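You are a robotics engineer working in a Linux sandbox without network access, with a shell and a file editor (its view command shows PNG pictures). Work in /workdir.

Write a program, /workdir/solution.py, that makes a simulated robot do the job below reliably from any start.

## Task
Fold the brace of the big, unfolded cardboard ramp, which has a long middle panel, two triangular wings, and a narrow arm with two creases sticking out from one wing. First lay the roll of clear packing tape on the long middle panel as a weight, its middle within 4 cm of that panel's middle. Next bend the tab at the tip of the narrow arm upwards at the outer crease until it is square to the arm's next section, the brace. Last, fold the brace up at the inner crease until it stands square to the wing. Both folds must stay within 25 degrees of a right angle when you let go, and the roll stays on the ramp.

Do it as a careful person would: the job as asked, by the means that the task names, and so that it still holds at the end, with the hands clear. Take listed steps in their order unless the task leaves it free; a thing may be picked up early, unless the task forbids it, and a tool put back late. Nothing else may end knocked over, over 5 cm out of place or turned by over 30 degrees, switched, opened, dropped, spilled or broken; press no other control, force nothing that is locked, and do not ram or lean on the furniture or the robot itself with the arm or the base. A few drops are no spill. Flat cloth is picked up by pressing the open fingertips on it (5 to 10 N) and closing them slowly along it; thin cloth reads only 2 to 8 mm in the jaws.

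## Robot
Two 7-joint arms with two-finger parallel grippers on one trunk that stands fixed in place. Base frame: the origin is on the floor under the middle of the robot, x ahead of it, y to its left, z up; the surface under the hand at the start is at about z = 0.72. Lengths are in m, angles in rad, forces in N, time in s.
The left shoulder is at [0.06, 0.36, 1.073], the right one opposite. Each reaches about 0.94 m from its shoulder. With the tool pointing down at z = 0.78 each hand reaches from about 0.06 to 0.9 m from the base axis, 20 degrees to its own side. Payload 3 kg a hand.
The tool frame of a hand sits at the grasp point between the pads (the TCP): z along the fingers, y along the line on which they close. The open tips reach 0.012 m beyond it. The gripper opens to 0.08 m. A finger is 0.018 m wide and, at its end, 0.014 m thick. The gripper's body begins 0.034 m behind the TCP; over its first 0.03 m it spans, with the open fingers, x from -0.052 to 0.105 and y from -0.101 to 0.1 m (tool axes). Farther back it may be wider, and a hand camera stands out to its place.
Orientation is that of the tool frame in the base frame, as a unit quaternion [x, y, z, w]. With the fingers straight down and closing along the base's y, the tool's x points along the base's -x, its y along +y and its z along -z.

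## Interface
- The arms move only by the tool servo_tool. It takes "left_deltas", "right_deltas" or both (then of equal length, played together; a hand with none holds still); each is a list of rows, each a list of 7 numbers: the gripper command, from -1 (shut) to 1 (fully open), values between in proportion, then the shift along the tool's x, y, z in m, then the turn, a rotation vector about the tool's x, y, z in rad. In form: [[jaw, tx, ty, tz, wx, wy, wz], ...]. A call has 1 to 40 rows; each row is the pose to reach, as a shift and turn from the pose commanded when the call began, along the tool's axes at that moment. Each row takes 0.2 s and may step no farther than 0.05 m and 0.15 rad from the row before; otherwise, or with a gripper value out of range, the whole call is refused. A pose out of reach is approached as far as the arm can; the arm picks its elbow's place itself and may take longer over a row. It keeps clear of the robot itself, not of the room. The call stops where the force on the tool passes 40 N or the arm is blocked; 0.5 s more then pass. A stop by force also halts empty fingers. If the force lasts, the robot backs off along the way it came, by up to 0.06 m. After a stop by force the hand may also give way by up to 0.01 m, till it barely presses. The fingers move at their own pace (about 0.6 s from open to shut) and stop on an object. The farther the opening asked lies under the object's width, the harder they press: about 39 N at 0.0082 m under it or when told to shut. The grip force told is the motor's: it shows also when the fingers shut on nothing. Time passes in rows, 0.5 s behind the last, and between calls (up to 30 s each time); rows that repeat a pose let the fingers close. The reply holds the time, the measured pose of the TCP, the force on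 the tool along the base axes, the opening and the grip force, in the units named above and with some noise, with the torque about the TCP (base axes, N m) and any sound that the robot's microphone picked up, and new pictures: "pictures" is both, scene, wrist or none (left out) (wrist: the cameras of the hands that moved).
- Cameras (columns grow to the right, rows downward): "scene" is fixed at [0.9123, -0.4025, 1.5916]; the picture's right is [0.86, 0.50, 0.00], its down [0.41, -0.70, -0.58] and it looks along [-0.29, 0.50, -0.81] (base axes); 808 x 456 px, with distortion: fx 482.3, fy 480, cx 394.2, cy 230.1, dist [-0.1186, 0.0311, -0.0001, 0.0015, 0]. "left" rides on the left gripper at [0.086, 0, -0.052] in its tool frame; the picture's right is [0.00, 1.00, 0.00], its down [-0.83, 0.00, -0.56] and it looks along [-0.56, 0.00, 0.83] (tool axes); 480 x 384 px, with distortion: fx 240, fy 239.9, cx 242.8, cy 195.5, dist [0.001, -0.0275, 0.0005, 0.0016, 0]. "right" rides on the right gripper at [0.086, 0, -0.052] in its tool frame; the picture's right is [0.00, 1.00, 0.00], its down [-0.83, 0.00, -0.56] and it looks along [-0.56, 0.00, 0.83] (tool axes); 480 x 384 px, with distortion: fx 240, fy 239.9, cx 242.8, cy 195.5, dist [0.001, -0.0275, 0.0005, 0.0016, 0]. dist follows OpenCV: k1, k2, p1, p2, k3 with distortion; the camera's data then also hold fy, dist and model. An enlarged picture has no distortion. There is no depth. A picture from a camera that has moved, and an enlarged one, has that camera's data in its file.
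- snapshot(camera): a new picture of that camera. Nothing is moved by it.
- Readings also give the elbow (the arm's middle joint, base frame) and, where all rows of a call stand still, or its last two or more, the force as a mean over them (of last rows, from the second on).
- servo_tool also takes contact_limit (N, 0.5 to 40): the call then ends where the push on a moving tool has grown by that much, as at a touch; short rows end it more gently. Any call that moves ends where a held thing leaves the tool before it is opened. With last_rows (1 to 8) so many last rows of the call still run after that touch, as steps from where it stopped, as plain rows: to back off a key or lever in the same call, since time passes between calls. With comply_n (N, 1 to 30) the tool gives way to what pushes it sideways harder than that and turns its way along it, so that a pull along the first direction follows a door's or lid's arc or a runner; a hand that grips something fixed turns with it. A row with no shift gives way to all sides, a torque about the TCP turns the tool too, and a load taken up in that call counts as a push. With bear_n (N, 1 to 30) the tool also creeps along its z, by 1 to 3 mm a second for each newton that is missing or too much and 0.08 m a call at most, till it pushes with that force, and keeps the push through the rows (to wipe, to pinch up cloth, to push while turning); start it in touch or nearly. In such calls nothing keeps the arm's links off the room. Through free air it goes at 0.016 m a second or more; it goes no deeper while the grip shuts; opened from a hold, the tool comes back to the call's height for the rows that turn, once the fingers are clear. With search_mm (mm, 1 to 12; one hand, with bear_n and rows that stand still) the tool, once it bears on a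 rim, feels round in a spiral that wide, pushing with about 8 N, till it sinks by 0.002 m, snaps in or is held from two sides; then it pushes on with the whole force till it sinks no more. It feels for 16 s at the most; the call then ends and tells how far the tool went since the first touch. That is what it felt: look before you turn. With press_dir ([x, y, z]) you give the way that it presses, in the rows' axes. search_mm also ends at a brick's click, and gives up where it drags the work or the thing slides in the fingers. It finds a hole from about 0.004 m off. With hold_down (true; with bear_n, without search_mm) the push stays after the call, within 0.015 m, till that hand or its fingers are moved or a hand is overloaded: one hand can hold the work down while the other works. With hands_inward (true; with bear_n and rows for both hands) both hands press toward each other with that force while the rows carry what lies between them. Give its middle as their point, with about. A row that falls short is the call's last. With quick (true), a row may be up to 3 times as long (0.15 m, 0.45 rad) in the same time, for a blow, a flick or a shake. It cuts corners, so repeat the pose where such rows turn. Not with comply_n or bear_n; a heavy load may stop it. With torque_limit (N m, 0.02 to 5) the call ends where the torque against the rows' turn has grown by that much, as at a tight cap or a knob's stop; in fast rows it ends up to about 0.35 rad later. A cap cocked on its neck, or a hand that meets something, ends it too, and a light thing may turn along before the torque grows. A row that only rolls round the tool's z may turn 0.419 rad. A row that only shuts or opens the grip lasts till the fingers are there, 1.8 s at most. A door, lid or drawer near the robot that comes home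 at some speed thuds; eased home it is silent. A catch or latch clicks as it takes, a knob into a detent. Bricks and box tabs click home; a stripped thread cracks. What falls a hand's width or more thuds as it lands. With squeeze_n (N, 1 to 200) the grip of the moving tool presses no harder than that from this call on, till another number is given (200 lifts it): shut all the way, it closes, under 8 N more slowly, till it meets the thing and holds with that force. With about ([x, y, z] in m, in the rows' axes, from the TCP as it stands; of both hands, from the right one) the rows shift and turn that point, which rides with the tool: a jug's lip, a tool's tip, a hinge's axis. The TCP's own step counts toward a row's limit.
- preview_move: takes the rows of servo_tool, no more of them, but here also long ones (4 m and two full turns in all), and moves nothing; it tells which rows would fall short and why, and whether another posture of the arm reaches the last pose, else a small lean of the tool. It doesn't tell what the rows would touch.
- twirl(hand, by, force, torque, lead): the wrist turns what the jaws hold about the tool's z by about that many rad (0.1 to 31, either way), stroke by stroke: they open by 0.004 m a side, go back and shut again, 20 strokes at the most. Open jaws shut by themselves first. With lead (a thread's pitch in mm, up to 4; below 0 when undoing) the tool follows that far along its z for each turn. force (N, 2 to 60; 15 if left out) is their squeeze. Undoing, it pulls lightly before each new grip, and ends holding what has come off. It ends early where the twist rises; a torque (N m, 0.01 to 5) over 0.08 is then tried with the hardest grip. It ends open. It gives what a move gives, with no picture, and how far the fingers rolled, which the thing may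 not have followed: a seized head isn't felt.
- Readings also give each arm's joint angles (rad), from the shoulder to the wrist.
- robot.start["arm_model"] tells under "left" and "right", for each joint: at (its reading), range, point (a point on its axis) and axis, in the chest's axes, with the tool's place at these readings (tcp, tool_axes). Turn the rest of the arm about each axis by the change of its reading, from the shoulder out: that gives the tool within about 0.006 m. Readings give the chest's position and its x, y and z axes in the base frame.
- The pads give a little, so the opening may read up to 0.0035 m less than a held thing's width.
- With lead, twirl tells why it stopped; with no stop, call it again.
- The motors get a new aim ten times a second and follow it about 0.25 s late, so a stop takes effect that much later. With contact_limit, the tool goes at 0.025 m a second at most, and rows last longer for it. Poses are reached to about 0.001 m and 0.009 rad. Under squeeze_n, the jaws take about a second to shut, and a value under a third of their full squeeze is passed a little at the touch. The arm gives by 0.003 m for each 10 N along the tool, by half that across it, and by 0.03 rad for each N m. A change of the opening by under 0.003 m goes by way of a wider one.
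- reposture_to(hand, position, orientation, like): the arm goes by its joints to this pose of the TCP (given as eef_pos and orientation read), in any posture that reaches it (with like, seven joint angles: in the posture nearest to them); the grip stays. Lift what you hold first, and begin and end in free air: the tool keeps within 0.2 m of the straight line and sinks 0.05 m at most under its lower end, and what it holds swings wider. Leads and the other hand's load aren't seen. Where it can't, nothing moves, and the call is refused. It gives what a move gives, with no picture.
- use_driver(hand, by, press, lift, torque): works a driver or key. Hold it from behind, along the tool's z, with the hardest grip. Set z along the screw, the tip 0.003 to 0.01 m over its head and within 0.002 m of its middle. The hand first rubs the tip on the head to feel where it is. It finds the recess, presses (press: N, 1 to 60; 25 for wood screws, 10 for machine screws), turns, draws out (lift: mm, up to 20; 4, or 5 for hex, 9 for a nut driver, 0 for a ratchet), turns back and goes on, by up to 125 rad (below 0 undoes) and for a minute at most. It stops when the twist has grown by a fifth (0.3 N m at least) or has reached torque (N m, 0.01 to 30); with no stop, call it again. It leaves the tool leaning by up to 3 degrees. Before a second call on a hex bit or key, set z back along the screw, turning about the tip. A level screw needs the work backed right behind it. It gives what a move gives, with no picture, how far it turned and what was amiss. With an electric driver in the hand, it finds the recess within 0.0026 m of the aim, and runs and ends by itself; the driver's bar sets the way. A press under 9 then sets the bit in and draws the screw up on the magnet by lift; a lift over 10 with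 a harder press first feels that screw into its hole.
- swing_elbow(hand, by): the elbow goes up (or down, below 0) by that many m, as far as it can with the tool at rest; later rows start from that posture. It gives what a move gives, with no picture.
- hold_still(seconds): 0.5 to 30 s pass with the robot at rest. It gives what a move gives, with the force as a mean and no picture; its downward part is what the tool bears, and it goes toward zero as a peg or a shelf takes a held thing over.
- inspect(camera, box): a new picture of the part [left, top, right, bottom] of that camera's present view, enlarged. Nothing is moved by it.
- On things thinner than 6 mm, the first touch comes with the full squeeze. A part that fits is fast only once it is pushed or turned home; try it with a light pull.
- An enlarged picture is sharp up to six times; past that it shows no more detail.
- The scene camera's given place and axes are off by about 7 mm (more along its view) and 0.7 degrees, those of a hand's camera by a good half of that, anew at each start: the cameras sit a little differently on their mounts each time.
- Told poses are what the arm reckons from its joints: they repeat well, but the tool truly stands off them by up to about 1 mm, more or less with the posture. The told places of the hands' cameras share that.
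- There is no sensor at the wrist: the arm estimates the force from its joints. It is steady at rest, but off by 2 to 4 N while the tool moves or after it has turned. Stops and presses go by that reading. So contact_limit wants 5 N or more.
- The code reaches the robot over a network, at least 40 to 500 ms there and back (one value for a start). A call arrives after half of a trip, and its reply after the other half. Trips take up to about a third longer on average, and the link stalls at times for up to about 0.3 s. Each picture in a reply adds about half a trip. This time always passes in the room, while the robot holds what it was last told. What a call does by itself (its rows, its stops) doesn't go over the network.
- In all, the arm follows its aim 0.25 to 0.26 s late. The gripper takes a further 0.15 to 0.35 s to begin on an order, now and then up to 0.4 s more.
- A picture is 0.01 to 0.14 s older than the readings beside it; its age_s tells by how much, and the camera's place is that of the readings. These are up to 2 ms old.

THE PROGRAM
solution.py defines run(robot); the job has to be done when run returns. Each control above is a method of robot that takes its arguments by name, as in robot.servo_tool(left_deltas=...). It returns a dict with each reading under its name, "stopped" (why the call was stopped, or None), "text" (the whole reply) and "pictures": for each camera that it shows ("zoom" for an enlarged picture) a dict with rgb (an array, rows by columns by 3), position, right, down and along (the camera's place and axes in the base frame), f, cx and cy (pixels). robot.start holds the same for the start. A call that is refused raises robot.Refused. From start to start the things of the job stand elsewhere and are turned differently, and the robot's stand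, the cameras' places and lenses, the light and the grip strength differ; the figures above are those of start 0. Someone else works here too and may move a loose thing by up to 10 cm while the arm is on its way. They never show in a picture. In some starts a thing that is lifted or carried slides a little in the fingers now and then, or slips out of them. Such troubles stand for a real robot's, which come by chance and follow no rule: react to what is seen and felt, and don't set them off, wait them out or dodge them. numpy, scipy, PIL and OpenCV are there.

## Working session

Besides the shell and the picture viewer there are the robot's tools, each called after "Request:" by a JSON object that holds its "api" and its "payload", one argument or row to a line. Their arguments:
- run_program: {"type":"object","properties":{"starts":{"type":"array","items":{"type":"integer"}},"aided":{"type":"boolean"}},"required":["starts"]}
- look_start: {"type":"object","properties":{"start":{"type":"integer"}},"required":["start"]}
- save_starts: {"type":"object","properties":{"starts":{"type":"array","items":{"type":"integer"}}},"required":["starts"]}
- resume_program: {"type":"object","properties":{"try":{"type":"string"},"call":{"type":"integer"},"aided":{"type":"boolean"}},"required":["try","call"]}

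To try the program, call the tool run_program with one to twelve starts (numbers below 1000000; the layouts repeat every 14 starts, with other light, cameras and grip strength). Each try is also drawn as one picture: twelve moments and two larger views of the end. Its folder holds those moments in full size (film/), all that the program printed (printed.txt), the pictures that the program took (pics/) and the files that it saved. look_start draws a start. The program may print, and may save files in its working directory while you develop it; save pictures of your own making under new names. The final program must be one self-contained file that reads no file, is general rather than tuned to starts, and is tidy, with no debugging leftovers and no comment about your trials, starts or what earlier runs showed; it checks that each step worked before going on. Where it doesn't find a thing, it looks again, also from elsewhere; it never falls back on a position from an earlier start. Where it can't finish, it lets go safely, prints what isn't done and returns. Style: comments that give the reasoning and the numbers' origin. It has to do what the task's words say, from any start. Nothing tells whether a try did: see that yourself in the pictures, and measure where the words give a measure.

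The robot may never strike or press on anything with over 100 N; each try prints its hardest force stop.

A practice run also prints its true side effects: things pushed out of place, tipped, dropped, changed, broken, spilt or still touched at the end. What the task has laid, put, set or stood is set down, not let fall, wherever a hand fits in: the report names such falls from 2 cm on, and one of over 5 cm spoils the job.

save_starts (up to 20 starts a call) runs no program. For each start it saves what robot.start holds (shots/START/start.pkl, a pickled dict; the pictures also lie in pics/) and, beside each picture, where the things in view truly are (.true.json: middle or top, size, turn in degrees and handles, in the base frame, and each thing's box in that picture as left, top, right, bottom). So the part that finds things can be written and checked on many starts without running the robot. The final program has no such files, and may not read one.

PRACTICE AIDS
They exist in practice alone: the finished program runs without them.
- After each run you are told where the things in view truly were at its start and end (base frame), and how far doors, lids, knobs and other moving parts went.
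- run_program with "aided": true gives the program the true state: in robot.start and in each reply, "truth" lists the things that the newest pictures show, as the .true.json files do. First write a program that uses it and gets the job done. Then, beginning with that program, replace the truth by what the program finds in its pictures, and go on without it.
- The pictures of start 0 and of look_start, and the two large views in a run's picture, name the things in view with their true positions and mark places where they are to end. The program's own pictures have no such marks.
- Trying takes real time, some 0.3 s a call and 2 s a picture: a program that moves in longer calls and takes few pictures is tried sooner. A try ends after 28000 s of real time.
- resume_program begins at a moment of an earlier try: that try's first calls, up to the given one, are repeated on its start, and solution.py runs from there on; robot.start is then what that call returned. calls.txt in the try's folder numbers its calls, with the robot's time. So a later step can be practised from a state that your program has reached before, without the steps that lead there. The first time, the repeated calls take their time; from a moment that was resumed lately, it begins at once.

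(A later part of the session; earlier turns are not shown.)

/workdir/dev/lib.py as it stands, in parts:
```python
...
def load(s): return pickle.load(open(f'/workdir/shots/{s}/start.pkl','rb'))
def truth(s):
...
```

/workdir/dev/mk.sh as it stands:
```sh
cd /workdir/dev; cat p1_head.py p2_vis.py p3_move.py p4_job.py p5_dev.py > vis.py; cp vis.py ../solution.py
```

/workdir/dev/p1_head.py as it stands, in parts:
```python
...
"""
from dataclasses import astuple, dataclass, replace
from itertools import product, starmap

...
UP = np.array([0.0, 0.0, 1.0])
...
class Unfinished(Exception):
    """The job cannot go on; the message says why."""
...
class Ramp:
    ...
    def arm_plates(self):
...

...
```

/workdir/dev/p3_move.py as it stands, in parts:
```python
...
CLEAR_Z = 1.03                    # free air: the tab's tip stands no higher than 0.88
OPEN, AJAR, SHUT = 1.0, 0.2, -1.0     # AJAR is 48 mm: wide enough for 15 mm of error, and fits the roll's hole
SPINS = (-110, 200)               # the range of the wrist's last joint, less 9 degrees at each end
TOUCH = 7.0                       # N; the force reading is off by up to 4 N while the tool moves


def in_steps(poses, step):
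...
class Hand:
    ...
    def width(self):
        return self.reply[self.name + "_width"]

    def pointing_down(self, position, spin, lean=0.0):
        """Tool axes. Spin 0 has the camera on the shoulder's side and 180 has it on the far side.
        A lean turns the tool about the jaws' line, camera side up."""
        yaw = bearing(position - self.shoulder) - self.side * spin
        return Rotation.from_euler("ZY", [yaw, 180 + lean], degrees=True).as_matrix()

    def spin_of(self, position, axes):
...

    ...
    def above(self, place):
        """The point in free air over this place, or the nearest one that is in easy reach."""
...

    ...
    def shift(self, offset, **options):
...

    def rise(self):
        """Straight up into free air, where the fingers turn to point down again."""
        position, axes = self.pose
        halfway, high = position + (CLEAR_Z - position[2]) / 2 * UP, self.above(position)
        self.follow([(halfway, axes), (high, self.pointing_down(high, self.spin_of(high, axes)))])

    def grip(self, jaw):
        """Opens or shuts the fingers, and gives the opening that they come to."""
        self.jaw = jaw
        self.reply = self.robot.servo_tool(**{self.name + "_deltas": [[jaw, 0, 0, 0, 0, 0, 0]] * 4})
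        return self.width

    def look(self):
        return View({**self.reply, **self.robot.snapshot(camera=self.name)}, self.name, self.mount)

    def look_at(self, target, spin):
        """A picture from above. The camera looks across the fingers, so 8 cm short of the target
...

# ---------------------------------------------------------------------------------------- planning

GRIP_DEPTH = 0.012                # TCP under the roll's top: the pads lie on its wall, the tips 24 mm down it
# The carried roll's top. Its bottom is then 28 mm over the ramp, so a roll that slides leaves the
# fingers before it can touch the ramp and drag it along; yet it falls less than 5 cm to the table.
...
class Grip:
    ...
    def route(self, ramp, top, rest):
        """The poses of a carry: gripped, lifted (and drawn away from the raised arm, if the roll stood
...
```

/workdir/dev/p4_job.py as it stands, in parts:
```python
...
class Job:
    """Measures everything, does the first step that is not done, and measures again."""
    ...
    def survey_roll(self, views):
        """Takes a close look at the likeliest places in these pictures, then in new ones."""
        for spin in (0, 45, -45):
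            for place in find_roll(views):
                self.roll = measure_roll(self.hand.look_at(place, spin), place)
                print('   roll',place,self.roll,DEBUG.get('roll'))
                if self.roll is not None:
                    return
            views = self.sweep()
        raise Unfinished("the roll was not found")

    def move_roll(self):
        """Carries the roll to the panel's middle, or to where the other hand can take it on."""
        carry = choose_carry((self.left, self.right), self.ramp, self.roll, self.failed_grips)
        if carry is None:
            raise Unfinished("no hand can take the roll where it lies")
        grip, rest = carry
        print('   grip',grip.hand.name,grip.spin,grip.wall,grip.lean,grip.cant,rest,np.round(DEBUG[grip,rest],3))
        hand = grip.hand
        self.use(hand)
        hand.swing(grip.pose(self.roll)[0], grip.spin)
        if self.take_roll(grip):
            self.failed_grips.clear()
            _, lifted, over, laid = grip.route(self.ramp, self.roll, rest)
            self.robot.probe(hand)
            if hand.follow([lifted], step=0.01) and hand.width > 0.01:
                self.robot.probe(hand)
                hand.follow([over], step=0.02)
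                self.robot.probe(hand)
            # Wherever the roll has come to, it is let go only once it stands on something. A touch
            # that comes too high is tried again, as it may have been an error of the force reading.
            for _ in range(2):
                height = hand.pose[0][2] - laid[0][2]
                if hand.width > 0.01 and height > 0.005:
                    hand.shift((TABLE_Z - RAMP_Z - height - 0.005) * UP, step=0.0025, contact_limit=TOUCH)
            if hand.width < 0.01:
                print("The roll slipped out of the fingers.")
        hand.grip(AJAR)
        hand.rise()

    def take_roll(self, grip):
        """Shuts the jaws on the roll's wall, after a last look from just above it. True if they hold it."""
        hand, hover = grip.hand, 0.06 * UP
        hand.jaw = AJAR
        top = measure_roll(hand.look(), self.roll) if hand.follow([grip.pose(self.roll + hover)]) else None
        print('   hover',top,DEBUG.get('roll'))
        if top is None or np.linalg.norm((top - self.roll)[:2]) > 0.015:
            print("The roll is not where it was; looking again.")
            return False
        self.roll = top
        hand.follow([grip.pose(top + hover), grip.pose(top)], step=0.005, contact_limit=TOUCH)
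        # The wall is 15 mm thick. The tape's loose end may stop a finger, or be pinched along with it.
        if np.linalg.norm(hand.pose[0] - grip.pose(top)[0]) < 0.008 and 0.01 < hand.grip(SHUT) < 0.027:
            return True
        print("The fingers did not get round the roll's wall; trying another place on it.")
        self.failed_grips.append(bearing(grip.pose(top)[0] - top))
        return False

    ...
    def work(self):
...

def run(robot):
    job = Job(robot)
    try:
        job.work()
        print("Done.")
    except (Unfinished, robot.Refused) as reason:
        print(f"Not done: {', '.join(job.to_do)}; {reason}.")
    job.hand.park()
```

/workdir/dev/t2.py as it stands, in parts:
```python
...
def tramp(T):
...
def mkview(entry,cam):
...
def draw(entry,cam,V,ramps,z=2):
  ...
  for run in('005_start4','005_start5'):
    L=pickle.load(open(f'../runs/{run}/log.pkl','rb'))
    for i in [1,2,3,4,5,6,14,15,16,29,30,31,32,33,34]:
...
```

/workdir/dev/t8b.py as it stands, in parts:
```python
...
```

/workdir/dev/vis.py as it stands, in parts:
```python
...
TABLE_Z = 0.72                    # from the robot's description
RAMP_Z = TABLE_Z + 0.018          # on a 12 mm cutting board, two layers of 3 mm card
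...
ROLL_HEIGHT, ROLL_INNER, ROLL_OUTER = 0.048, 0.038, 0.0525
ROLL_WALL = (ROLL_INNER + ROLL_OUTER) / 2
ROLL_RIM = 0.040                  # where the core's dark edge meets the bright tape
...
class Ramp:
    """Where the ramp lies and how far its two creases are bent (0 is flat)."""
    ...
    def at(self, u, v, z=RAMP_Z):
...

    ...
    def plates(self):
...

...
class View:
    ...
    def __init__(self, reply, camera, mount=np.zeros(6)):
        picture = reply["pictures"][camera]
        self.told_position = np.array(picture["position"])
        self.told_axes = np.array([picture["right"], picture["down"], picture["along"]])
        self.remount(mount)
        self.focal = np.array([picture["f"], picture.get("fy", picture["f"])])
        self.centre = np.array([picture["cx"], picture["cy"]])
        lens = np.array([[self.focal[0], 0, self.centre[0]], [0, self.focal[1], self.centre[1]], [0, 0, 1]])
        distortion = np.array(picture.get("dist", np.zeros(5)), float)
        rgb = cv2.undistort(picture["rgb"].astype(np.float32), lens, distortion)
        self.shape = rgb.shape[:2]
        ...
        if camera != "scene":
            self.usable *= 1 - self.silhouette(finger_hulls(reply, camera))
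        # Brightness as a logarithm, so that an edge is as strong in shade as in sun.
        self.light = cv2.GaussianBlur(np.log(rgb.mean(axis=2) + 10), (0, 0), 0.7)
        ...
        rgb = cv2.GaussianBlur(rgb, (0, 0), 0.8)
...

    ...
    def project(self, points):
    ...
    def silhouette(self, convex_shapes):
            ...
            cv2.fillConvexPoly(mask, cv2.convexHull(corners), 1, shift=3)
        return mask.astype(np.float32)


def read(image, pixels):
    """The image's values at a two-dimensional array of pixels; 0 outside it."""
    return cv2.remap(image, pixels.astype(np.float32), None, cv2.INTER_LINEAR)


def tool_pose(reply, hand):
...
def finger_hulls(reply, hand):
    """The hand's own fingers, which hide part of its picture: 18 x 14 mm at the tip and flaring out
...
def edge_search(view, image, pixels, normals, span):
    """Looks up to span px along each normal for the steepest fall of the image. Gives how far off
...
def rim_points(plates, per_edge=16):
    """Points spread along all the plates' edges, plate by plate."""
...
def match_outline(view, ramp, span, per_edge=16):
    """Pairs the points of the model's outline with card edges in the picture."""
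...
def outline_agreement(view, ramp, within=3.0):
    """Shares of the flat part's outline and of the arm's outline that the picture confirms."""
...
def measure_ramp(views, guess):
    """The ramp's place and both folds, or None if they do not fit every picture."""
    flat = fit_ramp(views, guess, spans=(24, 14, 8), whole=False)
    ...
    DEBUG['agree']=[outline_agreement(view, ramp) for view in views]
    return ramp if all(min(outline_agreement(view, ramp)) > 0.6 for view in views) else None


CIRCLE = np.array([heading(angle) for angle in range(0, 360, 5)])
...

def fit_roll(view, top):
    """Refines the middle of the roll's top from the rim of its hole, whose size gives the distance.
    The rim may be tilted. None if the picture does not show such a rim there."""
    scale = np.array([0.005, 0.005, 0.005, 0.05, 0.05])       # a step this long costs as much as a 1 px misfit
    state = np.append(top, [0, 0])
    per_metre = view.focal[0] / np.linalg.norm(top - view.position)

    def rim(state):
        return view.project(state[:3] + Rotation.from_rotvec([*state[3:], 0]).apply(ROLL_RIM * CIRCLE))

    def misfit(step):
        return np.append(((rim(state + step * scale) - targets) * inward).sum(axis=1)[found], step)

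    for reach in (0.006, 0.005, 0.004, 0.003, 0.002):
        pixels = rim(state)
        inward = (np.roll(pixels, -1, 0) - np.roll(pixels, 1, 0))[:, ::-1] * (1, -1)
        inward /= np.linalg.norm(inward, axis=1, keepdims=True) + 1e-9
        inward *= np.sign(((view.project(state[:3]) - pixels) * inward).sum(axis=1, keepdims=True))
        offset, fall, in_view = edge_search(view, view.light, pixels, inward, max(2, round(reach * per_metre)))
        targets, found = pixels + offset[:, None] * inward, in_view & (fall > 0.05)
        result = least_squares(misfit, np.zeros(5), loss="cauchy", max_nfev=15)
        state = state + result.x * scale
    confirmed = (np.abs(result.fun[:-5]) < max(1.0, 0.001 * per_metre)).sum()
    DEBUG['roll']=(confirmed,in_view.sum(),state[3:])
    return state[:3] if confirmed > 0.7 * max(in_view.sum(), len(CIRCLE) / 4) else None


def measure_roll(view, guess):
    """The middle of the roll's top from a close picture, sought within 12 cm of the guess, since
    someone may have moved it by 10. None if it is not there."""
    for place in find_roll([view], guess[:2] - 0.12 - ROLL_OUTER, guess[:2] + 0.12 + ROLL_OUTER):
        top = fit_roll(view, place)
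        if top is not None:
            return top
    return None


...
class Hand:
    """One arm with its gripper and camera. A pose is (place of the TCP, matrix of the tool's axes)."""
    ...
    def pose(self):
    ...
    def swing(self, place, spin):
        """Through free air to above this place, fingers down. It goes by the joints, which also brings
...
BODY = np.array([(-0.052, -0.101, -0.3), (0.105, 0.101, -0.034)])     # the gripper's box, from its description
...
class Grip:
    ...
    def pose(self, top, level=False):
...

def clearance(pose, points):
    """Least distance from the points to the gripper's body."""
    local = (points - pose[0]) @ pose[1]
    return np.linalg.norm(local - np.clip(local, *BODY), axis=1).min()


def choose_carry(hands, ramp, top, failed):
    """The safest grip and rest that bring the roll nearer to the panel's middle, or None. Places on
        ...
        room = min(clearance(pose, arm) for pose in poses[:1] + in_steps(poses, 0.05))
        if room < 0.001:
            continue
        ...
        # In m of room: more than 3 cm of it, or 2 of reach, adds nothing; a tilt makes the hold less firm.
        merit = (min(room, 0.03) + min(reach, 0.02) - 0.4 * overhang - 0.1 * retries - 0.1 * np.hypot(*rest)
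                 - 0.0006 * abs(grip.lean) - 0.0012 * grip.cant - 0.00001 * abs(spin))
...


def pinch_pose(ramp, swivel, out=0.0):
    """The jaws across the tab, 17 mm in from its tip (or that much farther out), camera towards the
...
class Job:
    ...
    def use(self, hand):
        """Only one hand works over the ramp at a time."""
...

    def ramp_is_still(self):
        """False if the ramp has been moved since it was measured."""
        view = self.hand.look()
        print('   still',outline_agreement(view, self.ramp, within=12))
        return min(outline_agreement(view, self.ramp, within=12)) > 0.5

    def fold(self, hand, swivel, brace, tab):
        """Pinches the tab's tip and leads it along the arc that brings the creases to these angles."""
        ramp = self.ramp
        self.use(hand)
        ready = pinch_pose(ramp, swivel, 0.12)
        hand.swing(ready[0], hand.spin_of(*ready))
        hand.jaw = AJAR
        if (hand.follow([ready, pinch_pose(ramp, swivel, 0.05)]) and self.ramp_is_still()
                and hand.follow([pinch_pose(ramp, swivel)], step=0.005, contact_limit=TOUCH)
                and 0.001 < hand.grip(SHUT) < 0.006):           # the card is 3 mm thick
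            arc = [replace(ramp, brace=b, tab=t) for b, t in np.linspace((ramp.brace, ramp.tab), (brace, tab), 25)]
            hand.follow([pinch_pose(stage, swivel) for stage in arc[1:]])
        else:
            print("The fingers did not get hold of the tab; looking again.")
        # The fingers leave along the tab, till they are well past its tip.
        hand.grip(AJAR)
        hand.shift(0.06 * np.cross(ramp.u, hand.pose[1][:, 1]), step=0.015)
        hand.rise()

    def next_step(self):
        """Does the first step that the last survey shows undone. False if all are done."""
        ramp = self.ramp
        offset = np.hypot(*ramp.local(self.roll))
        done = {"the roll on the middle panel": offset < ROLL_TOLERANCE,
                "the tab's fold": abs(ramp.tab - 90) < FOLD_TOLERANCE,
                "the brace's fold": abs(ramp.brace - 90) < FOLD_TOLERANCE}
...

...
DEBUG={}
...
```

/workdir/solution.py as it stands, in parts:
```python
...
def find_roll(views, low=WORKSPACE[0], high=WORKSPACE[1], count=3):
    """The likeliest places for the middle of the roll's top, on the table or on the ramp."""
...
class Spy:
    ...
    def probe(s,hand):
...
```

```bash
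cd /workdir/dev; python3 - <<'E'
s=open('p2_vis.py').read()
s=s.replace('''            self.usable *= 1 - self.silhouette(finger_hulls(reply, camera))
''','''            self.hide(finger_hulls(reply, camera))
''')
s=s.replace('''        return mask.astype(np.float32)

''','''        return mask.astype(np.float32)

    def hide(self, convex_shapes):
        """Leaves out the part of the picture that these shapes cover."""
        self.usable *= 1 - self.silhouette(convex_shapes)
        return self

''')
old=s[s.index("def fit_roll("):s.index("def measure_roll(")]
new='''def fit_roll(view, top):
    """Refines the middle of the roll's top from the rim of its hole, whose size gives the distance.
    The rim may be tilted. None if the picture does not show such a rim there."""
    scale = np.array([0.005, 0.005, 0.005, 0.05, 0.05])       # a step this long costs as much as a 1 px misfit
    state = np.append(top, [0, 0])
    per_metre = view.focal[0] / np.linalg.norm(top - view.position)
    # The wound tape is as bright as most of the picture or brighter. A dark dish also has a round
    # edge with light outside it, but it casts a shade there.
    dimmest = np.median(view.light[view.usable > 0]) - 0.25

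    def ring(state, radius=ROLL_RIM):
        return view.project(state[:3] + Rotation.from_rotvec([*state[3:], 0]).apply(radius * CIRCLE))

    def misfit(step):
        return np.append(((ring(state + step * scale) - targets) * inward).sum(axis=1)[found], step)

    for reach in (0.006, 0.005, 0.004, 0.003, 0.002):
        pixels = ring(state)
        inward = (np.roll(pixels, -1, 0) - np.roll(pixels, 1, 0))[:, ::-1] * (1, -1)
        inward /= np.linalg.norm(inward, axis=1, keepdims=True) + 1e-9
        inward *= np.sign(((view.project(state[:3]) - pixels) * inward).sum(axis=1, keepdims=True))
        offset, fall, in_view = edge_search(view, view.light, pixels, inward, max(2, round(reach * per_metre)))
        targets, found = pixels + offset[:, None] * inward, in_view & (fall > 0.05)
        result = least_squares(misfit, np.zeros(5), loss="cauchy", max_nfev=15)
        state = state + result.x * scale
    bright = read(view.light, ring(state, ROLL_WALL)[None])[0] > dimmest
    confirmed = (bright[found] & (np.abs(result.fun[:-5]) < max(1.0, 0.001 * per_metre))).sum()
    DEBUG['roll']=(confirmed,in_view.sum(),state[3:])
    stands = TABLE_Z - 0.02 < state[2] - ROLL_HEIGHT < RAMP_Z + 0.03
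    return state[:3] if stands and confirmed > 0.7 * max(in_view.sum(), len(CIRCLE) / 2) else None


'''
s=s.replace(old,new)
open('p2_vis.py','w').write(s)
s=open('p3_move.py').read()
old=s[s.index("def clearance("):s.index("def choose_carry(")]
new='''def clearance(pose, points):
    """How far the nearest of the points is outside the gripper's box; below 0 if it is inside."""
    local = (points - pose[0]) @ pose[1]
    return np.maximum(BODY[0] - local, local - BODY[1]).max(axis=1).min()


'''
s=s.replace(old,new)
s=s.replace("if room < 0.001:","if room < -0.05:").replace("- 0.1 * retries -","- 0.1 * retries - 0.2 * (room < 0) -")
open('p3_move.py','w').write(s)
E
sh mk.sh; cd /workdir/dev; python3 t8.py; python3 t8b.py | sed -n '1p;9p;17p;/^$/,$p' | head -30
cat > t7b.py <<'E'
from vis import *
from lib import load,truth
from multiprocessing import Pool
def job(a):
    s,v=a
    d=load(s);T=truth(s);rb=type('R',(),dict(start=d));H=[Hand(rb,'left'),Hand(rb,'right')]
    c=T['cardboard ramp']['centre'];ramp=Ramp(c[0],c[1],7,16.8,24)
    o=[]
    for u in(-.115,-.1,-.085,-.07,-.055):
        top=ramp.at(u,v,.768)
        r=choose_carry(H,ramp,top,[])
        o.append('NONE' if r is None else f"{r[0].hand.name[0]}{r[0].spin}/{r[0].wall}/{r[0].lean}/{r[0].cant}:{DEBUG[r][0]*1e3:.0f}")
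    return s,v,o
for s,v,o in Pool(2).map(job,[(s,v) for s in (1,5,7) for v in(-.3,-.33,-.36)]): print(s,v,*['%-20s'%x for x in o])
E
python3 t7b.py
```

```text
true far 294
true hover 92
false 5

bright>-.25 5 0
col 5 0
both 5 0
both+conf24 5 0
bright+conf 5 0
all 5 0
('008_start10', 0) [ 0.48 34.   44.    0.77  9.95  1.01  0.29  0.3  -0.04  0.07  0.13  0.07]
('008_start12', 7) [ 0.26 34.   48.    0.77  4.31  0.81 -0.1   0.11  0.16  0.05  0.09  0.05]
('008_start12', 18) [ 0.2  29.   40.    0.79  2.2   0.81 -0.06  0.06  0.23  0.05  0.04  0.05]
('009_start1', 14) [ 0.55 59.   72.    0.77  2.61  0.86 -0.03  0.05  0.12  0.01  0.07  0.02]
('010_start6', 33) [ 0.53 64.   72.    0.78  1.04  0.86 -0.07  0.07  0.02  0.01  0.02  0.02]
1 -0.3 l-20/1/0/30:8        l-20/1/0/30:12       l-20/1/0/30:16       l-20/1/0/30:20       l140/-1/-10/0:12    
1 -0.33 l-30/1/0/30:-5       l-30/1/0/30:-3       l-20/1/0/30:1        l140/-1/-10/0:0      l140/-1/-10/0:13    
1 -0.36 l-30/1/0/30:-20      l140/-1/-10/0:-23    r100/-1/-18/0:1      l140/-1/-10/0:4      l140/-1/-10/0:17    
5 -0.3 l-30/1/0/30:9        l-30/1/0/30:12       l-30/1/0/30:16       l-30/1/0/30:19       l130/-1/0/0:6       
5 -0.33 l-30/1/0/30:-5       l-30/1/0/30:-3       l-30/1/0/30:0        r160/-1/-18/0:7      r160/-1/-10/0:16    
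5 -0.36 l140/-1/0/30:-20     r160/-1/-18/0:-14    r150/-1/-18/0:4      r160/-1/-18/0:12     r160/-1/-10/0:21    
7 -0.3 l-30/1/0/30:9        l-30/1/0/30:12       l-30/1/0/30:15       l-30/1/0/30:17       l-30/1/0/30:18      
7 -0.33 l140/-1/0/30:-5      l140/-1/0/30:-4      l140/-1/0/30:-3      r160/-1/-10/0:1      r160/-1/-10/0:16    
7 -0.36 l120/-1/0/30:-23     r160/-1/-18/0:-13    r160/-1/-18/0:0      r160/-1/-10/0:7      r160/-1/-10/0:21    
```

```bash
cd /workdir/dev; python3 - <<'E'
s=open('p3_move.py').read()
s=s.replace('''TOUCH = 7.0                       # N; the force reading is off by up to 4 N while the tool moves
''','''TOUCH = 7.0                       # N; the force reading is off by up to 4 N while the tool moves
GRIP_DEPTH = 0.012                # TCP under the roll's top: the pads lie on its wall, the tips 24 mm down it
''')
s=s.replace('''# ---------------------------------------------------------------------------------------- planning

GRIP_DEPTH = 0.012                # TCP under the roll's top: the pads lie on its wall, the tips 24 mm down it
''','''# ---------------------------------------------------------------------------------------- planning

''')
s=s.replace('''        return self.reply[self.name + "_width"]

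''','''        return self.reply[self.name + "_width"]

    @property
    def holds_roll(self):
        """The roll's wall is 15 mm thick, and the pads give by up to 3.5."""
        return self.jaw == SHUT and self.width > 0.01

''')
old=s[s.index("    def rise(self):"):s.index("    def grip(self, jaw):")]
new='''    def rise(self):
        """Straight up into free air, where the fingers turn to point down again."""
        for _ in range(3):
            position, axes = self.pose
            if position[2] > CLEAR_Z - 0.02:
                return
            halfway, high = position + (CLEAR_Z - position[2]) / 2 * UP, self.above(position)
            self.follow([(halfway, axes), (high, self.pointing_down(high, self.spin_of(high, axes)))])
        raise Unfinished(f"the {self.name} hand could not rise")

'''
s=s.replace(old,new)
s=s.replace('''    def look(self):
''','''    def let_go(self):
        """Opens the fingers and rises. A held roll is first lowered till it stands on something; a touch
        that comes over 5 mm too high for the ramp is tried again, as it may be an error of the reading."""
        for _ in range(2):
            bottom = self.pose[0][2] + GRIP_DEPTH - ROLL_HEIGHT
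            if self.holds_roll and bottom > RAMP_Z + 0.005:
                self.shift((TABLE_Z - 0.005 - bottom) * UP, step=0.0025, contact_limit=TOUCH)
        self.grip(AJAR)
        self.rise()

    def look(self):
''')
s=s.replace('''        if room < -0.05:
            continue
''','''        if room < -0.03:              # to brush the springy arm is a last resort, for a roll right under it
            continue
''')
open('p3_move.py','w').write(s)
s=open('p4_job.py').read()
s=s.replace('''        for spin in (0, 45, -45):
            for place in find_roll(views):
                self.roll = measure_roll(self.hand.look_at(place, spin), place)
''','''        for spin in (0, 180, 60):
            for place in find_roll(views):
                self.roll = measure_roll(self.hand.look_at(place, spin).hide(self.ramp.arm_plates()), place)
''')
old=s[s.index("            _, lifted, over, laid"):s.index("    def take_roll(")]
new='''            _, lifted, over, _ = grip.route(self.ramp, self.roll, rest)
            if hand.follow([lifted], step=0.01) and hand.holds_roll:
                self.robot.probe(hand)
                hand.follow([over], step=0.02)
                self.robot.probe(hand)
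            if not hand.holds_roll:
                print("The roll slipped out of the fingers.")
        hand.let_go()

'''
s=s.replace(old,new)
old=s[s.index("def run(robot):"):]
new='''def run(robot):
    job = Job(robot)
    try:
        job.work()
        print("Done.")
    except (Unfinished, robot.Refused) as reason:
        print(f"Not done: {', '.join(job.to_do)}; {reason}.")
        with suppress(Unfinished, robot.Refused):
            job.hand.let_go()
'''
s=s.replace(old,new)
open('p4_job.py','w').write(s)
s=open('p1_head.py').read()
s=s.replace("from dataclasses import astuple, dataclass, replace\nfrom itertools import product, starmap","from contextlib import suppress\nfrom dataclasses import astuple, dataclass, replace\nfrom itertools import product")
open('p1_head.py','w').write(s)
E
grep -n starmap p*.py; sh mk.sh; cd /workdir; cat >> solution.py <<'E'
# injected faults
CNT={}
def nth(k): CNT[k]=CNT.get(k,0)+1; return CNT[k]
_fr,_mr,_fold,_follow,_mramp=find_ramp,measure_roll,Job.fold,Hand.follow,measure_ramp
def find_ramp(v): return None if nth('fr')==1 else _fr(v)
def measure_roll(v,g): return None if CNT.get('sw',0)<2 else _mr(v,g)
def measure_ramp(v,g): return None if nth('mramp')==4 else _mramp(v,g)
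_sw=Job.sweep
def sweep(s): nth('sw'); print('SWEEP'); return _sw(s)
Job.sweep=sweep
def fold(s,hand,*a):
    n=nth('fold')
    if n==1: s.ramp=replace(s.ramp,x=s.ramp.x+.045,y=s.ramp.y+.04)
    if n==4: s.ramp=replace(s.ramp,x=s.ramp.x-.02,y=s.ramp.y-.06)
    CNT['cut']=n in(2,5)
    return _fold(s,hand,*a)
Job.fold=fold
def follow(s,poses,**k):
    if len(poses)==24 and CNT.get('cut'): poses=poses[:12]
    return _follow(s,poses,**k)
Hand.follow=follow
E
```

```text
(no output)
```

Request:
{"api": "run_program", "payload": {
  "starts": [9,10,13],
  "aided": true
}}

```text
start 9: the program ran to its end; ended at 383 s after 207 calls; force stops 0; side effects: none; picture: runs/012_start9/film.png
truly, at the start (base frame, m): packing tape roll middle [0.719, -0.185, 0.744], turned 78.0 degrees; cardboard ramp middle [0.655, 0.212, 0.736], turned -83.0 degrees; brace tab middle [0.533, -0.108, 0.8], turned to 24.0 degrees (shut 0.0, open 90.0); ramp brace middle [0.522, -0.022, 0.75], turned to 16.8 degrees (shut 0.0, open 90.0); loose tape end middle [0.666, -0.233, 0.744], turned to 0.0 degrees (shut -12.0, open 100.0); golf ball middle [0.649, -0.342, 0.745], turned -90.0 degrees; cardboard strip middle [0.625, -0.285, 0.722], turned 3.0 degrees; pencil middle [0.48, -0.265, 0.724], turned 7.0 degrees; tape machine cover middle [0.413, -0.405, 0.799], turned to -0.0 degrees (shut 0.0, open 105.0); golf ball middle [0.662, -0.388, 0.745], turned -90.0 degrees; tape machine lever middle [0.468, -0.495, 0.833], turned to -0.0 degrees (shut 0.0, open 65.0); braced ramp side middle [0.586, 0.111, 0.734], turned to 0.0 degrees (shut 0.0, open 90.0); tub lid middle [0.655, -0.365, 0.729], turned -90.0 degrees; tape machine middle [0.458, -0.405, 0.76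], turned -90.0 degrees; part-used tape roll middle [0.411, -0.405, 0.764], turned -60.0 degrees; cutting board middle [0.53, 0.151, 0.726], turned -88.0 degrees
truly, at the end (base frame, m): packing tape roll middle [0.648, 0.215, 0.762], turned 121.0 degrees; cardboard ramp middle [0.648, 0.214, 0.736], turned -82.0 degrees; brace tab middle [0.506, 0.07, 0.84], turned to 88.7 degrees (shut 0.0, open 90.0); ramp brace middle [0.513, 0.019, 0.786], turned to 85.3 degrees (shut 0.0, open 90.0); tape machine lever middle [0.468, -0.495, 0.833], turned to -0.0 degrees (shut 0.0, open 65.0); tape machine cover middle [0.413, -0.405, 0.799], turned to -0.0 degrees (shut 0.0, open 105.0); part-used tape roll middle [0.411, -0.405, 0.764], turned -60.0 degrees; glue gun switch middle [0.461, -0.628, 0.83], slid to 0.0 (shut 0.0, open 0.007); tape machine middle [0.458, -0.405, 0.76], turned -90.0 degrees; loose tape end middle [0.644, 0.144, 0.762], turned to 1.4 degrees (shut -12.0, open 100.0); plain ramp side middle [0.597, 0.291, 0.733], turned to 0.0 degrees (shut 0.0, open 90.0); hot glue gun middle [0.478, -0.6, 0.774], turned 60.0 degrees; glue stick in the gun middle [0.433, -0.677, 0.825], slid to 0.0 (shut 0.0, open 0.055); glue gun trigger middle [0.472, -0.61, 0.763], turned to -0.0 degrees (shut 0.0, open 20.0); cutting board middle [0.53, 0.151, 0.726], turned -88.0 degrees; braced ramp side middle [0.58, 0.113, 0.734], turned to 0.0 degrees (shut 0.0, open 90.0)
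truly, parts that move: brace tab turns from 0 (shut) to 90 (open) degrees: 24 at the start, 23.8 to 91.2 on the way, 88.7 at the end; ramp brace turns from 0 (shut) to 90 (open) degrees: 16.8 at the start, 9.8 to 85.3 on the way, 85.3 at the end; loose tape end turns from -12 (shut) to 100 (open) degrees: 0 at the start, -0.1 to 2.2 on the way, 1.4 at the end; tape machine cover turns from 0 (shut) to 105 (open) degrees: -0 at the start, -0 to -0 on the way, -0 at the end; tape machine lever turns from 0 (shut) to 65 (open) degrees: -0 at the start, -0 to -0 on the way, -0 at the end; braced ramp side turns from 0 (shut) to 90 (open) degrees: 0 at the start, 0 to 0.1 on the way, 0 at the end; glue gun switch slides from 0 (shut) to 7 (open) mm: 0 at the start, 0 to 0 on the way, 0 at the end; glue stick in the gun slides from 0 (shut) to 55 (open) mm: 0 at the start, 0 to 0 on the way, 0 at the end
SWEEP
SWEEP
Roll 40.3 cm from the panel's middle, tab at 23, brace at 17 degrees.
Roll 9.6 cm from the panel's middle, tab at 23, brace at 17 degrees.
The fingers did not get round the roll's wall; trying another place on it.
SWEEP
Roll 9.6 cm from the panel's middle, tab at 23, brace at 17 degrees.
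Roll 0.1 cm from the panel's middle, tab at 23, brace at 17 degrees.
The fingers did not get hold of the tab; looking again.
Roll 0.4 cm from the panel's middle, tab at 34, brace at 10 degrees.
Roll 0.4 cm from the panel's middle, tab at 61, brace at 11 degrees.
Roll 0.4 cm from the panel's middle, tab at 89, brace at 12 degrees.
The fingers did not get hold of the tab; looking again.
Roll 0.2 cm from the panel's middle, tab at 91, brace at 11 degrees.
Roll 0.2 cm from the panel's middle, tab at 91, brace at 48 degrees.
Roll 0.1 cm from the panel's middle, tab at 87, brace at 85 degrees.
Done.

start 10: the program ran to its end; ended at 404 s after 186 calls; force stops 0; side effects: none; picture: runs/012_start10/film.png
truly, at the start (base frame, m): packing tape roll middle [0.75, -0.154, 0.744], turned 103.0 degrees; cardboard ramp middle [0.655, 0.162, 0.736], turned -83.0 degrees; brace tab middle [0.533, -0.158, 0.8], turned to 24.0 degrees (shut 0.0, open 90.0); ramp brace middle [0.522, -0.072, 0.75], turned to 16.8 degrees (shut 0.0, open 90.0); plain ramp side middle [0.604, 0.239, 0.733], turned to -0.0 degrees (shut 0.0, open 90.0); tape machine cover middle [0.413, -0.455, 0.799], turned to -0.0 degrees (shut 0.0, open 105.0); pencil middle [0.48, -0.315, 0.724], turned 7.0 degrees; tape machine lever middle [0.468, -0.545, 0.833], turned to -0.0 degrees (shut 0.0, open 65.0); tape machine middle [0.458, -0.455, 0.76], turned -90.0 degrees; golf ball middle [0.649, -0.392, 0.745], turned -90.0 degrees; cardboard strip middle [0.625, -0.335, 0.722], turned 3.0 degrees; braced ramp side middle [0.586, 0.061, 0.734], turned to 0.0 degrees (shut 0.0, open 90.0); cutting board middle [0.53, 0.101, 0.726], turned -88.0 degrees; steel ruler middle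 [0.506, 0.308, 0.721], turned -180.0 degrees; golf ball middle [0.662, -0.438, 0.745], turned -90.0 degrees; tub lid middle [0.655, -0.415, 0.729], turned -90.0 degrees
truly, at the end (base frame, m): packing tape roll middle [0.658, 0.166, 0.762], turned 128.0 degrees; cardboard ramp middle [0.656, 0.164, 0.736], turned -84.0 degrees; brace tab middle [0.512, 0.025, 0.841], turned to 87.6 degrees (shut 0.0, open 90.0); ramp brace middle [0.517, -0.027, 0.786], turned to 86.4 degrees (shut 0.0, open 90.0); tape machine lever middle [0.468, -0.545, 0.833], turned to -0.0 degrees (shut 0.0, open 65.0); tape machine cover middle [0.413, -0.455, 0.799], turned to -0.0 degrees (shut 0.0, open 105.0); tape machine middle [0.458, -0.455, 0.76], turned -90.0 degrees; loose tape end middle [0.662, 0.095, 0.762], turned to 0.3 degrees (shut -12.0, open 100.0); plain ramp side middle [0.607, 0.242, 0.733], turned to 0.0 degrees (shut 0.0, open 90.0); glue gun switch middle [0.461, -0.678, 0.83], slid to 0.0 (shut 0.0, open 0.007); cutting board middle [0.53, 0.101, 0.726], turned -88.0 degrees; braced ramp side middle [0.587, 0.065, 0.734], turned to 0.0 degrees (shut 0.0, open 90.0); pencil middle [0.48, -0.315, 0.724], turned 7.0 degrees; hot glue gun middle [0.478, -0.65, 0.774], turned 60.0 degrees; steel ruler middle [0.506, 0.308, 0.721], turned -180.0 degrees; glue gun trigger middle [0.472, -0.66, 0.763], turned to -0.0 degrees (shut 0.0, open 20.0)
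truly, parts that move: brace tab turns from 0 (shut) to 90 (open) degrees: 24 at the start, 24 to 93.4 on the way, 87.6 at the end; ramp brace turns from 0 (shut) to 90 (open) degrees: 16.8 at the start, 7.9 to 86.4 on the way, 86.4 at the end; plain ramp side turns from 0 (shut) to 90 (open) degrees: -0 at the start, -0 to -0 on the way, 0 at the end; tape machine cover turns from 0 (shut) to 105 (open) degrees: -0 at the start, -0 to -0 on the way, -0 at the end; tape machine lever turns from 0 (shut) to 65 (open) degrees: -0 at the start, -0 to -0 on the way, -0 at the end; braced ramp side turns from 0 (shut) to 90 (open) degrees: 0 at the start, 0 to 0.1 on the way, 0 at the end; glue gun trigger turns from 0 (shut) to 20 (open) degrees: -0 at the start, -0 to -0 on the way, -0 at the end; glue stick in the gun slides from 0 (shut) to 55 (open) mm: 0 at the start, 0 to 0 on the way, 0 at the end
SWEEP
SWEEP
Roll 33.0 cm from the panel's middle, tab at 22, brace at 18 degrees.
Roll 0.5 cm from the panel's middle, tab at 22, brace at 18 degrees.
The fingers did not get hold of the tab; looking again.
SWEEP
Roll 0.3 cm from the panel's middle, tab at 37, brace at 9 degrees.
Roll 0.4 cm from the panel's middle, tab at 62, brace at 10 degrees.
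Roll 0.7 cm from the panel's middle, tab at 90, brace at 11 degrees.
The fingers did not get hold of the tab; looking again.
SWEEP
Roll 0.6 cm from the panel's middle, tab at 90, brace at 11 degrees.
Roll 0.4 cm from the panel's middle, tab at 93, brace at 47 degrees.
Roll 0.3 cm from the panel's middle, tab at 85, brace at 86 degrees.
Done.

start 13: the program ran to its end; ended at 317 s after 171 calls; force stops 0; side effects: none; picture: runs/012_start13/film.png
truly, at the start (base frame, m): packing tape roll middle [0.726, -0.234, 0.744], turned 114.0 degrees; cardboard ramp middle [0.655, 0.162, 0.736], turned -83.0 degrees; brace tab middle [0.533, -0.158, 0.8], turned to 24.0 degrees (shut 0.0, open 90.0); ramp brace middle [0.522, -0.072, 0.75], turned to 16.8 degrees (shut 0.0, open 90.0); plain ramp side middle [0.604, 0.239, 0.733], turned to -0.0 degrees (shut 0.0, open 90.0); tape machine cover middle [0.413, -0.455, 0.799], turned to -0.0 degrees (shut 0.0, open 105.0); braced ramp side middle [0.586, 0.061, 0.734], turned to 0.0 degrees (shut 0.0, open 90.0); part-used tape roll middle [0.411, -0.455, 0.764], turned -60.0 degrees; cutting board middle [0.53, 0.101, 0.726], turned -88.0 degrees; tape machine lever middle [0.468, -0.545, 0.833], turned to -0.0 degrees (shut 0.0, open 65.0); pencil middle [0.48, -0.315, 0.724], turned 7.0 degrees; tape machine middle [0.458, -0.455, 0.76], turned -90.0 degrees; steel ruler middle [0.506, 0.308, 0.721], turned -180.0 degrees; cardboard strip middle [0.625, -0.335, 0.722], turned 3.0 degrees; golf ball middle [0.649, -0.392, 0.745], turned -90.0 degrees; golf ball middle [0.662, -0.438, 0.745], turned -90.0 degrees
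truly, at the end (base frame, m): packing tape roll middle [0.645, 0.165, 0.762], turned 144.0 degrees; cardboard ramp middle [0.648, 0.164, 0.736], turned -82.0 degrees; brace tab middle [0.507, 0.021, 0.841], turned to 86.5 degrees (shut 0.0, open 90.0); ramp brace middle [0.515, -0.031, 0.786], turned to 87.2 degrees (shut 0.0, open 90.0); tape machine lever middle [0.468, -0.545, 0.833], turned to -0.0 degrees (shut 0.0, open 65.0); tape machine cover middle [0.413, -0.455, 0.799], turned to -0.0 degrees (shut 0.0, open 105.0); part-used tape roll middle [0.411, -0.455, 0.764], turned -60.0 degrees; tape machine middle [0.458, -0.455, 0.76], turned -90.0 degrees; loose tape end middle [0.668, 0.097, 0.762], turned to 0.2 degrees (shut -12.0, open 100.0); plain ramp side middle [0.596, 0.24, 0.733], turned to 0.0 degrees (shut 0.0, open 90.0); glue gun switch middle [0.461, -0.678, 0.83], slid to 0.0 (shut 0.0, open 0.007); cutting board middle [0.53, 0.101, 0.726], turned -88.0 degrees; braced ramp side middle [0.581, 0.062, 0.734], turned to 0.0 degrees (shut 0.0, open 90.0); pencil middle [0.48, -0.315, 0.724], turned 7.0 degrees; hot glue gun middle [0.478, -0.65, 0.774], turned 60.0 degrees; steel ruler middle [0.506, 0.308, 0.721], turned -180.0 degrees
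truly, parts that move: brace tab turns from 0 (shut) to 90 (open) degrees: 24 at the start, 24 to 91.6 on the way, 86.5 at the end; ramp brace turns from 0 (shut) to 90 (open) degrees: 16.8 at the start, 10 to 87.2 on the way, 87.2 at the end; plain ramp side turns from 0 (shut) to 90 (open) degrees: -0 at the start, -0 to 0.1 on the way, 0 at the end; tape machine cover turns from 0 (shut) to 105 (open) degrees: -0 at the start, -0 to -0 on the way, -0 at the end; braced ramp side turns from 0 (shut) to 90 (open) degrees: 0 at the start, 0 to 0.2 on the way, 0 at the end; tape machine lever turns from 0 (shut) to 65 (open) degrees: -0 at the start, -0 to -0 on the way, -0 at the end; glue gun switch slides from 0 (shut) to 7 (open) mm: 0 at the start, 0 to 0 on the way, 0 at the end; glue gun trigger turns from 0 (shut) to 20 (open) degrees: -0 at the start, -0 to -0 on the way, -0 at the end
SWEEP
SWEEP
Roll 40.3 cm from the panel's middle, tab at 23, brace at 18 degrees.
Roll 0.1 cm from the panel's middle, tab at 23, brace at 18 degrees.
The fingers did not get hold of the tab; looking again.
SWEEP
Roll 0.1 cm from the panel's middle, tab at 34, brace at 11 degrees.
Roll 0.1 cm from the panel's middle, tab at 61, brace at 11 degrees.
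Roll 0.3 cm from the panel's middle, tab at 89, brace at 13 degrees.
The fingers did not get hold of the tab; looking again.
Roll 0.1 cm from the panel's middle, tab at 91, brace at 11 degrees.
Roll 0.1 cm from the panel's middle, tab at 91, brace at 49 degrees.
Roll 0.1 cm from the panel's middle, tab at 85, brace at 87 degrees.
Done.
```

```bash
cd /workdir; grep -E "survey|still|SWEEP|^Roll|hold" runs/012_start10/trace.txt | cut -c1-190 | tail -22; echo; grep -h still runs/01[012]_*/trace.txt | awk '{gsub(/[][,]/,""); printf "%.2f/%.2f ", $2,$3}'; echo; grep -h survey runs/0{09,10,11}_*/trace.txt | grep -o '\[\[.*\]\]' | python3 -c "
import sys,numpy as np
A=np.array([eval(l) for l in sys.stdin]).reshape(-1,4);print(len(A));print(np.percentile(A,[0,1,5,50],axis=0).round(2))"
```

```text
   survey right None [[0.98, 1.0], [0.76, 0.99]] [ 1.4 -3.3  0.2  4.9 -7.1 -4.2]
SWEEP
   survey right [ 0.6553  0.163   6.7985  9.3471 36.7182] [[0.92, 1.0], [1.0, 0.99]] [ 3.8 -4.1 -0.5  5.5 -1.3  1.1]
Roll 0.3 cm from the panel's middle, tab at 37, brace at 9 degrees.
   still [0.9240506329113924, 0.9629629629629629]
   survey right [ 0.6568  0.1648  6.5567 10.1831 61.7734] [[0.98, 1.0], [0.78, 0.99]] [ 3.7 -2.3  0.4  3.8 -3.9 -0.7]
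Roll 0.4 cm from the panel's middle, tab at 62, brace at 10 degrees.
   still [0.8928571428571429, 0.975609756097561]
   survey right [ 0.6586  0.164   5.9869 10.7009 90.2177] [[0.98, 0.98], [0.78, 0.98]] [ 3.5 -4.9  3.4  9.7 -4.5 -1. ]
Roll 0.7 cm from the panel's middle, tab at 90, brace at 11 degrees.
   still [0.0, 0.0]
The fingers did not get hold of the tab; looking again.
   survey left None [[0.43, 0.67], [0.4, 0.64]] [ 1.8 -3.1 -3.2 12.8 -1.2  0.8]
SWEEP
   survey right [ 0.6573  0.1639  6.3647 10.9394 90.4398] [[0.92, 0.98], [1.0, 0.98]] [ 6.2 -2.8  1.5  4.1  3.   5.3]
Roll 0.6 cm from the panel's middle, tab at 90, brace at 11 degrees.
   still [0.875, 0.9655172413793104]
   survey left [ 0.6575  0.1631  6.932  46.5817 93.4652] [[0.99, 1.0], [1.0, 1.0]] [-2.  -4.3  1.5 20.7 -5.1 -4.2]
Roll 0.4 cm from the panel's middle, tab at 93, brace at 47 degrees.
   still [0.875, 1.0]
   survey left [ 0.6564  0.1656  7.1307 85.8093 85.0229] [[0.99, 1.0], [1.0, 1.0]] [-1.2 -0.  -0.8 11.  -3.3 -2.6]
Roll 0.3 cm from the panel's middle, tab at 85, brace at 86 degrees.

0.93/0.96 0.94/1.00 0.94/1.00 1.00/0.99 0.94/1.00 0.81/1.00 0.93/1.00 0.94/0.99 0.94/0.99 0.94/1.00 0.93/0.99 0.81/0.98 0.94/1.00 0.81/1.00 0.93/0.68 0.88/1.00 0.93/0.99 0.94/1.00 0.26/0.04 0.92/0.96 0.89/0.98 0.00/0.00 0.88/0.97 0.88/1.00 0.24/0.03 0.94/0.99 0.89/0.99 0.00/0.00 0.88/0.96 0.94/1.00 0.21/0.01 0.94/1.00 0.89/0.99 0.00/0.00 0.88/1.00 0.88/1.00 
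95
[[0.91 0.85 0.66 0.96]
 [0.91 0.86 0.68 0.98]
 [0.94 0.93 0.73 0.98]
 [0.98 1.   0.98 1.  ]]
```

```bash
cd /workdir/dev; cat > t10.py <<'E'
from vis import *
from t2 import *
import re,glob
cases=[]
for f in sorted(glob.glob('../runs/0[01][019]_*/trace.txt')):
    last=None
    for l in open(f):
        m=re.search(r'pic(\d+) TRUTH',l)
        if m:last=int(m[1])
        m=re.search(r'survey.*(\[\[.*\]\])',l)
        if m: cases.append((eval(m[1])[1][0],f[:-10],last))
ims=[];seen=set()
for a,run,i in sorted(cases):
    if run in seen: continue
    seen.add(run)
    L=pickle.load(open(run+'/log.pkl','rb'));cam=list(L[i][0])[0];V=[mkview(L[j],cam) for j in(i-1,i)]
    r=measure_ramp(V,tramp(L[i][1]));im=draw(L[i],cam,V[1],[],z=1).copy()
    t,n,on,found,off=match_outline(V[1],r,5)
    for p,o,f_,d in zip(V[1].project(rim_points(r.plates())),on,found,off):
        if o: cv2.circle(im,tuple(int(round(x)) for x in p),2,(0,255,0) if f_ and abs(d)<3 else (0,0,255),-1)
    cv2.putText(im,f'{run[8:]} {i} {a}',(5,18),0,.6,(0,255,255),2);ims.append(im)
    if len(ims)==3:break
cv2.imwrite('o.png',np.hstack(ims))
E
python3 t10.py
```

```text
(no output)
```

View /workdir/dev/o.png

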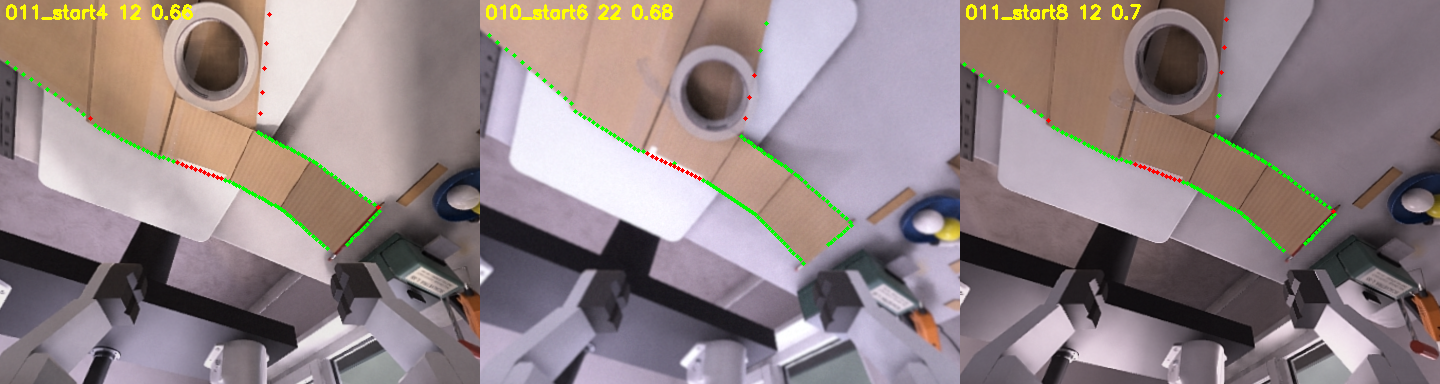

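```bash
cd /workdir/dev; python3 - <<'E'
s=open('p2_vis.py').read()
s=s.replace('''    """The ramp's place and both folds, or None if they do not fit every picture."""''','''    """The ramp's place and both folds, or None if they do not fit the pictures. The roll or the glare
    of a tape strip can hide much of the flat part's edge in one picture, so that is judged over all."""''')
s=s.replace('''    return ramp if all(min(outline_agreement(view, ramp)) > 0.6 for view in views) else None
''','''    flat_shares, arm_shares = zip(*(outline_agreement(view, ramp) for view in views))
    return ramp if np.mean(flat_shares) > 0.65 and min(arm_shares) > 0.65 else None
''')
open('p2_vis.py','w').write(s)
s=open('p4_job.py').read()
old=s[s.index("    def ramp_is_still(self):"):s.index("    def next_step(self):")]
new='''    def ramp_is_still(self):
        """False if the ramp has been moved since it was measured. From close by, 12 px are about 1 cm."""
        view = self.hand.look()
        print('   still',outline_agreement(view, self.ramp, within=12))
        return min(outline_agreement(view, self.ramp, within=12)) > 0.5

    def take_tab(self, swivel):
        """Comes up to the tab's tip end on, with a look at 12 and at 5 cm, and pinches it. True if the
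        jaws hold it: the card is 3 mm thick."""
        hand = self.hand
        far, near, pinch = (pinch_pose(self.ramp, swivel, out) for out in (0.12, 0.05, 0.0))
        hand.swing(far[0], hand.spin_of(*far))
        hand.jaw = AJAR
        return (all(hand.follow([pose]) and self.ramp_is_still() for pose in (far, near))
                and hand.follow([pinch], step=0.005, contact_limit=TOUCH) and 0.001 < hand.grip(SHUT) < 0.006)

    def fold(self, hand, swivel, brace, tab):
        """Leads the tab's tip along the arc that brings the creases to these angles."""
        ramp = self.ramp
        self.use(hand)
        if self.take_tab(swivel):
            arc = [replace(ramp, brace=b, tab=t) for b, t in np.linspace((ramp.brace, ramp.tab), (brace, tab), 25)]
            hand.follow([pinch_pose(stage, swivel) for stage in arc[1:]])
        else:
            print("The fingers did not get hold of the tab; looking again.")
        # The fingers leave along the tab, till they are well past its tip.
        hand.grip(AJAR)
        hand.shift(0.06 * np.cross(ramp.u, hand.pose[1][:, 1]), step=0.015)
        hand.rise()

'''
s=s.replace(old,new)
open('p4_job.py','w').write(s)
E
cat > final.sh <<'E'
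cd /workdir/dev; cat p1_head.py p2_vis.py p3_move.py p4_job.py > vis0.py; cat vis0.py p5_dev.py > vis.py
grep -v -e 'DEBUG' -e "print('   " -e '\.probe(' vis0.py | python3 -c "
import sys,re
s=re.sub(r'\n{4,}','\n\n\n',sys.stdin.read());open('../solution.py','w').write(s.rstrip()+'\n')"
python3 -m pyflakes ../solution.py 2>/dev/null; python3 -c "import ast;ast.parse(open('../solution.py').read())"; wc ../solution.py; awk 'length>120{print FILENAME": "FNR" long"}' ../solution.py
E
sh mk.sh; cat >> ../solution.py <<'E'
E
sh final.sh; sed -n '/- moving$/,$p' ../solution.py | sed -n '95,400p' | head -0; sh mk.sh
```

```text
  775  5063 38825 ../solution.py
../solution.py: 596 long
```

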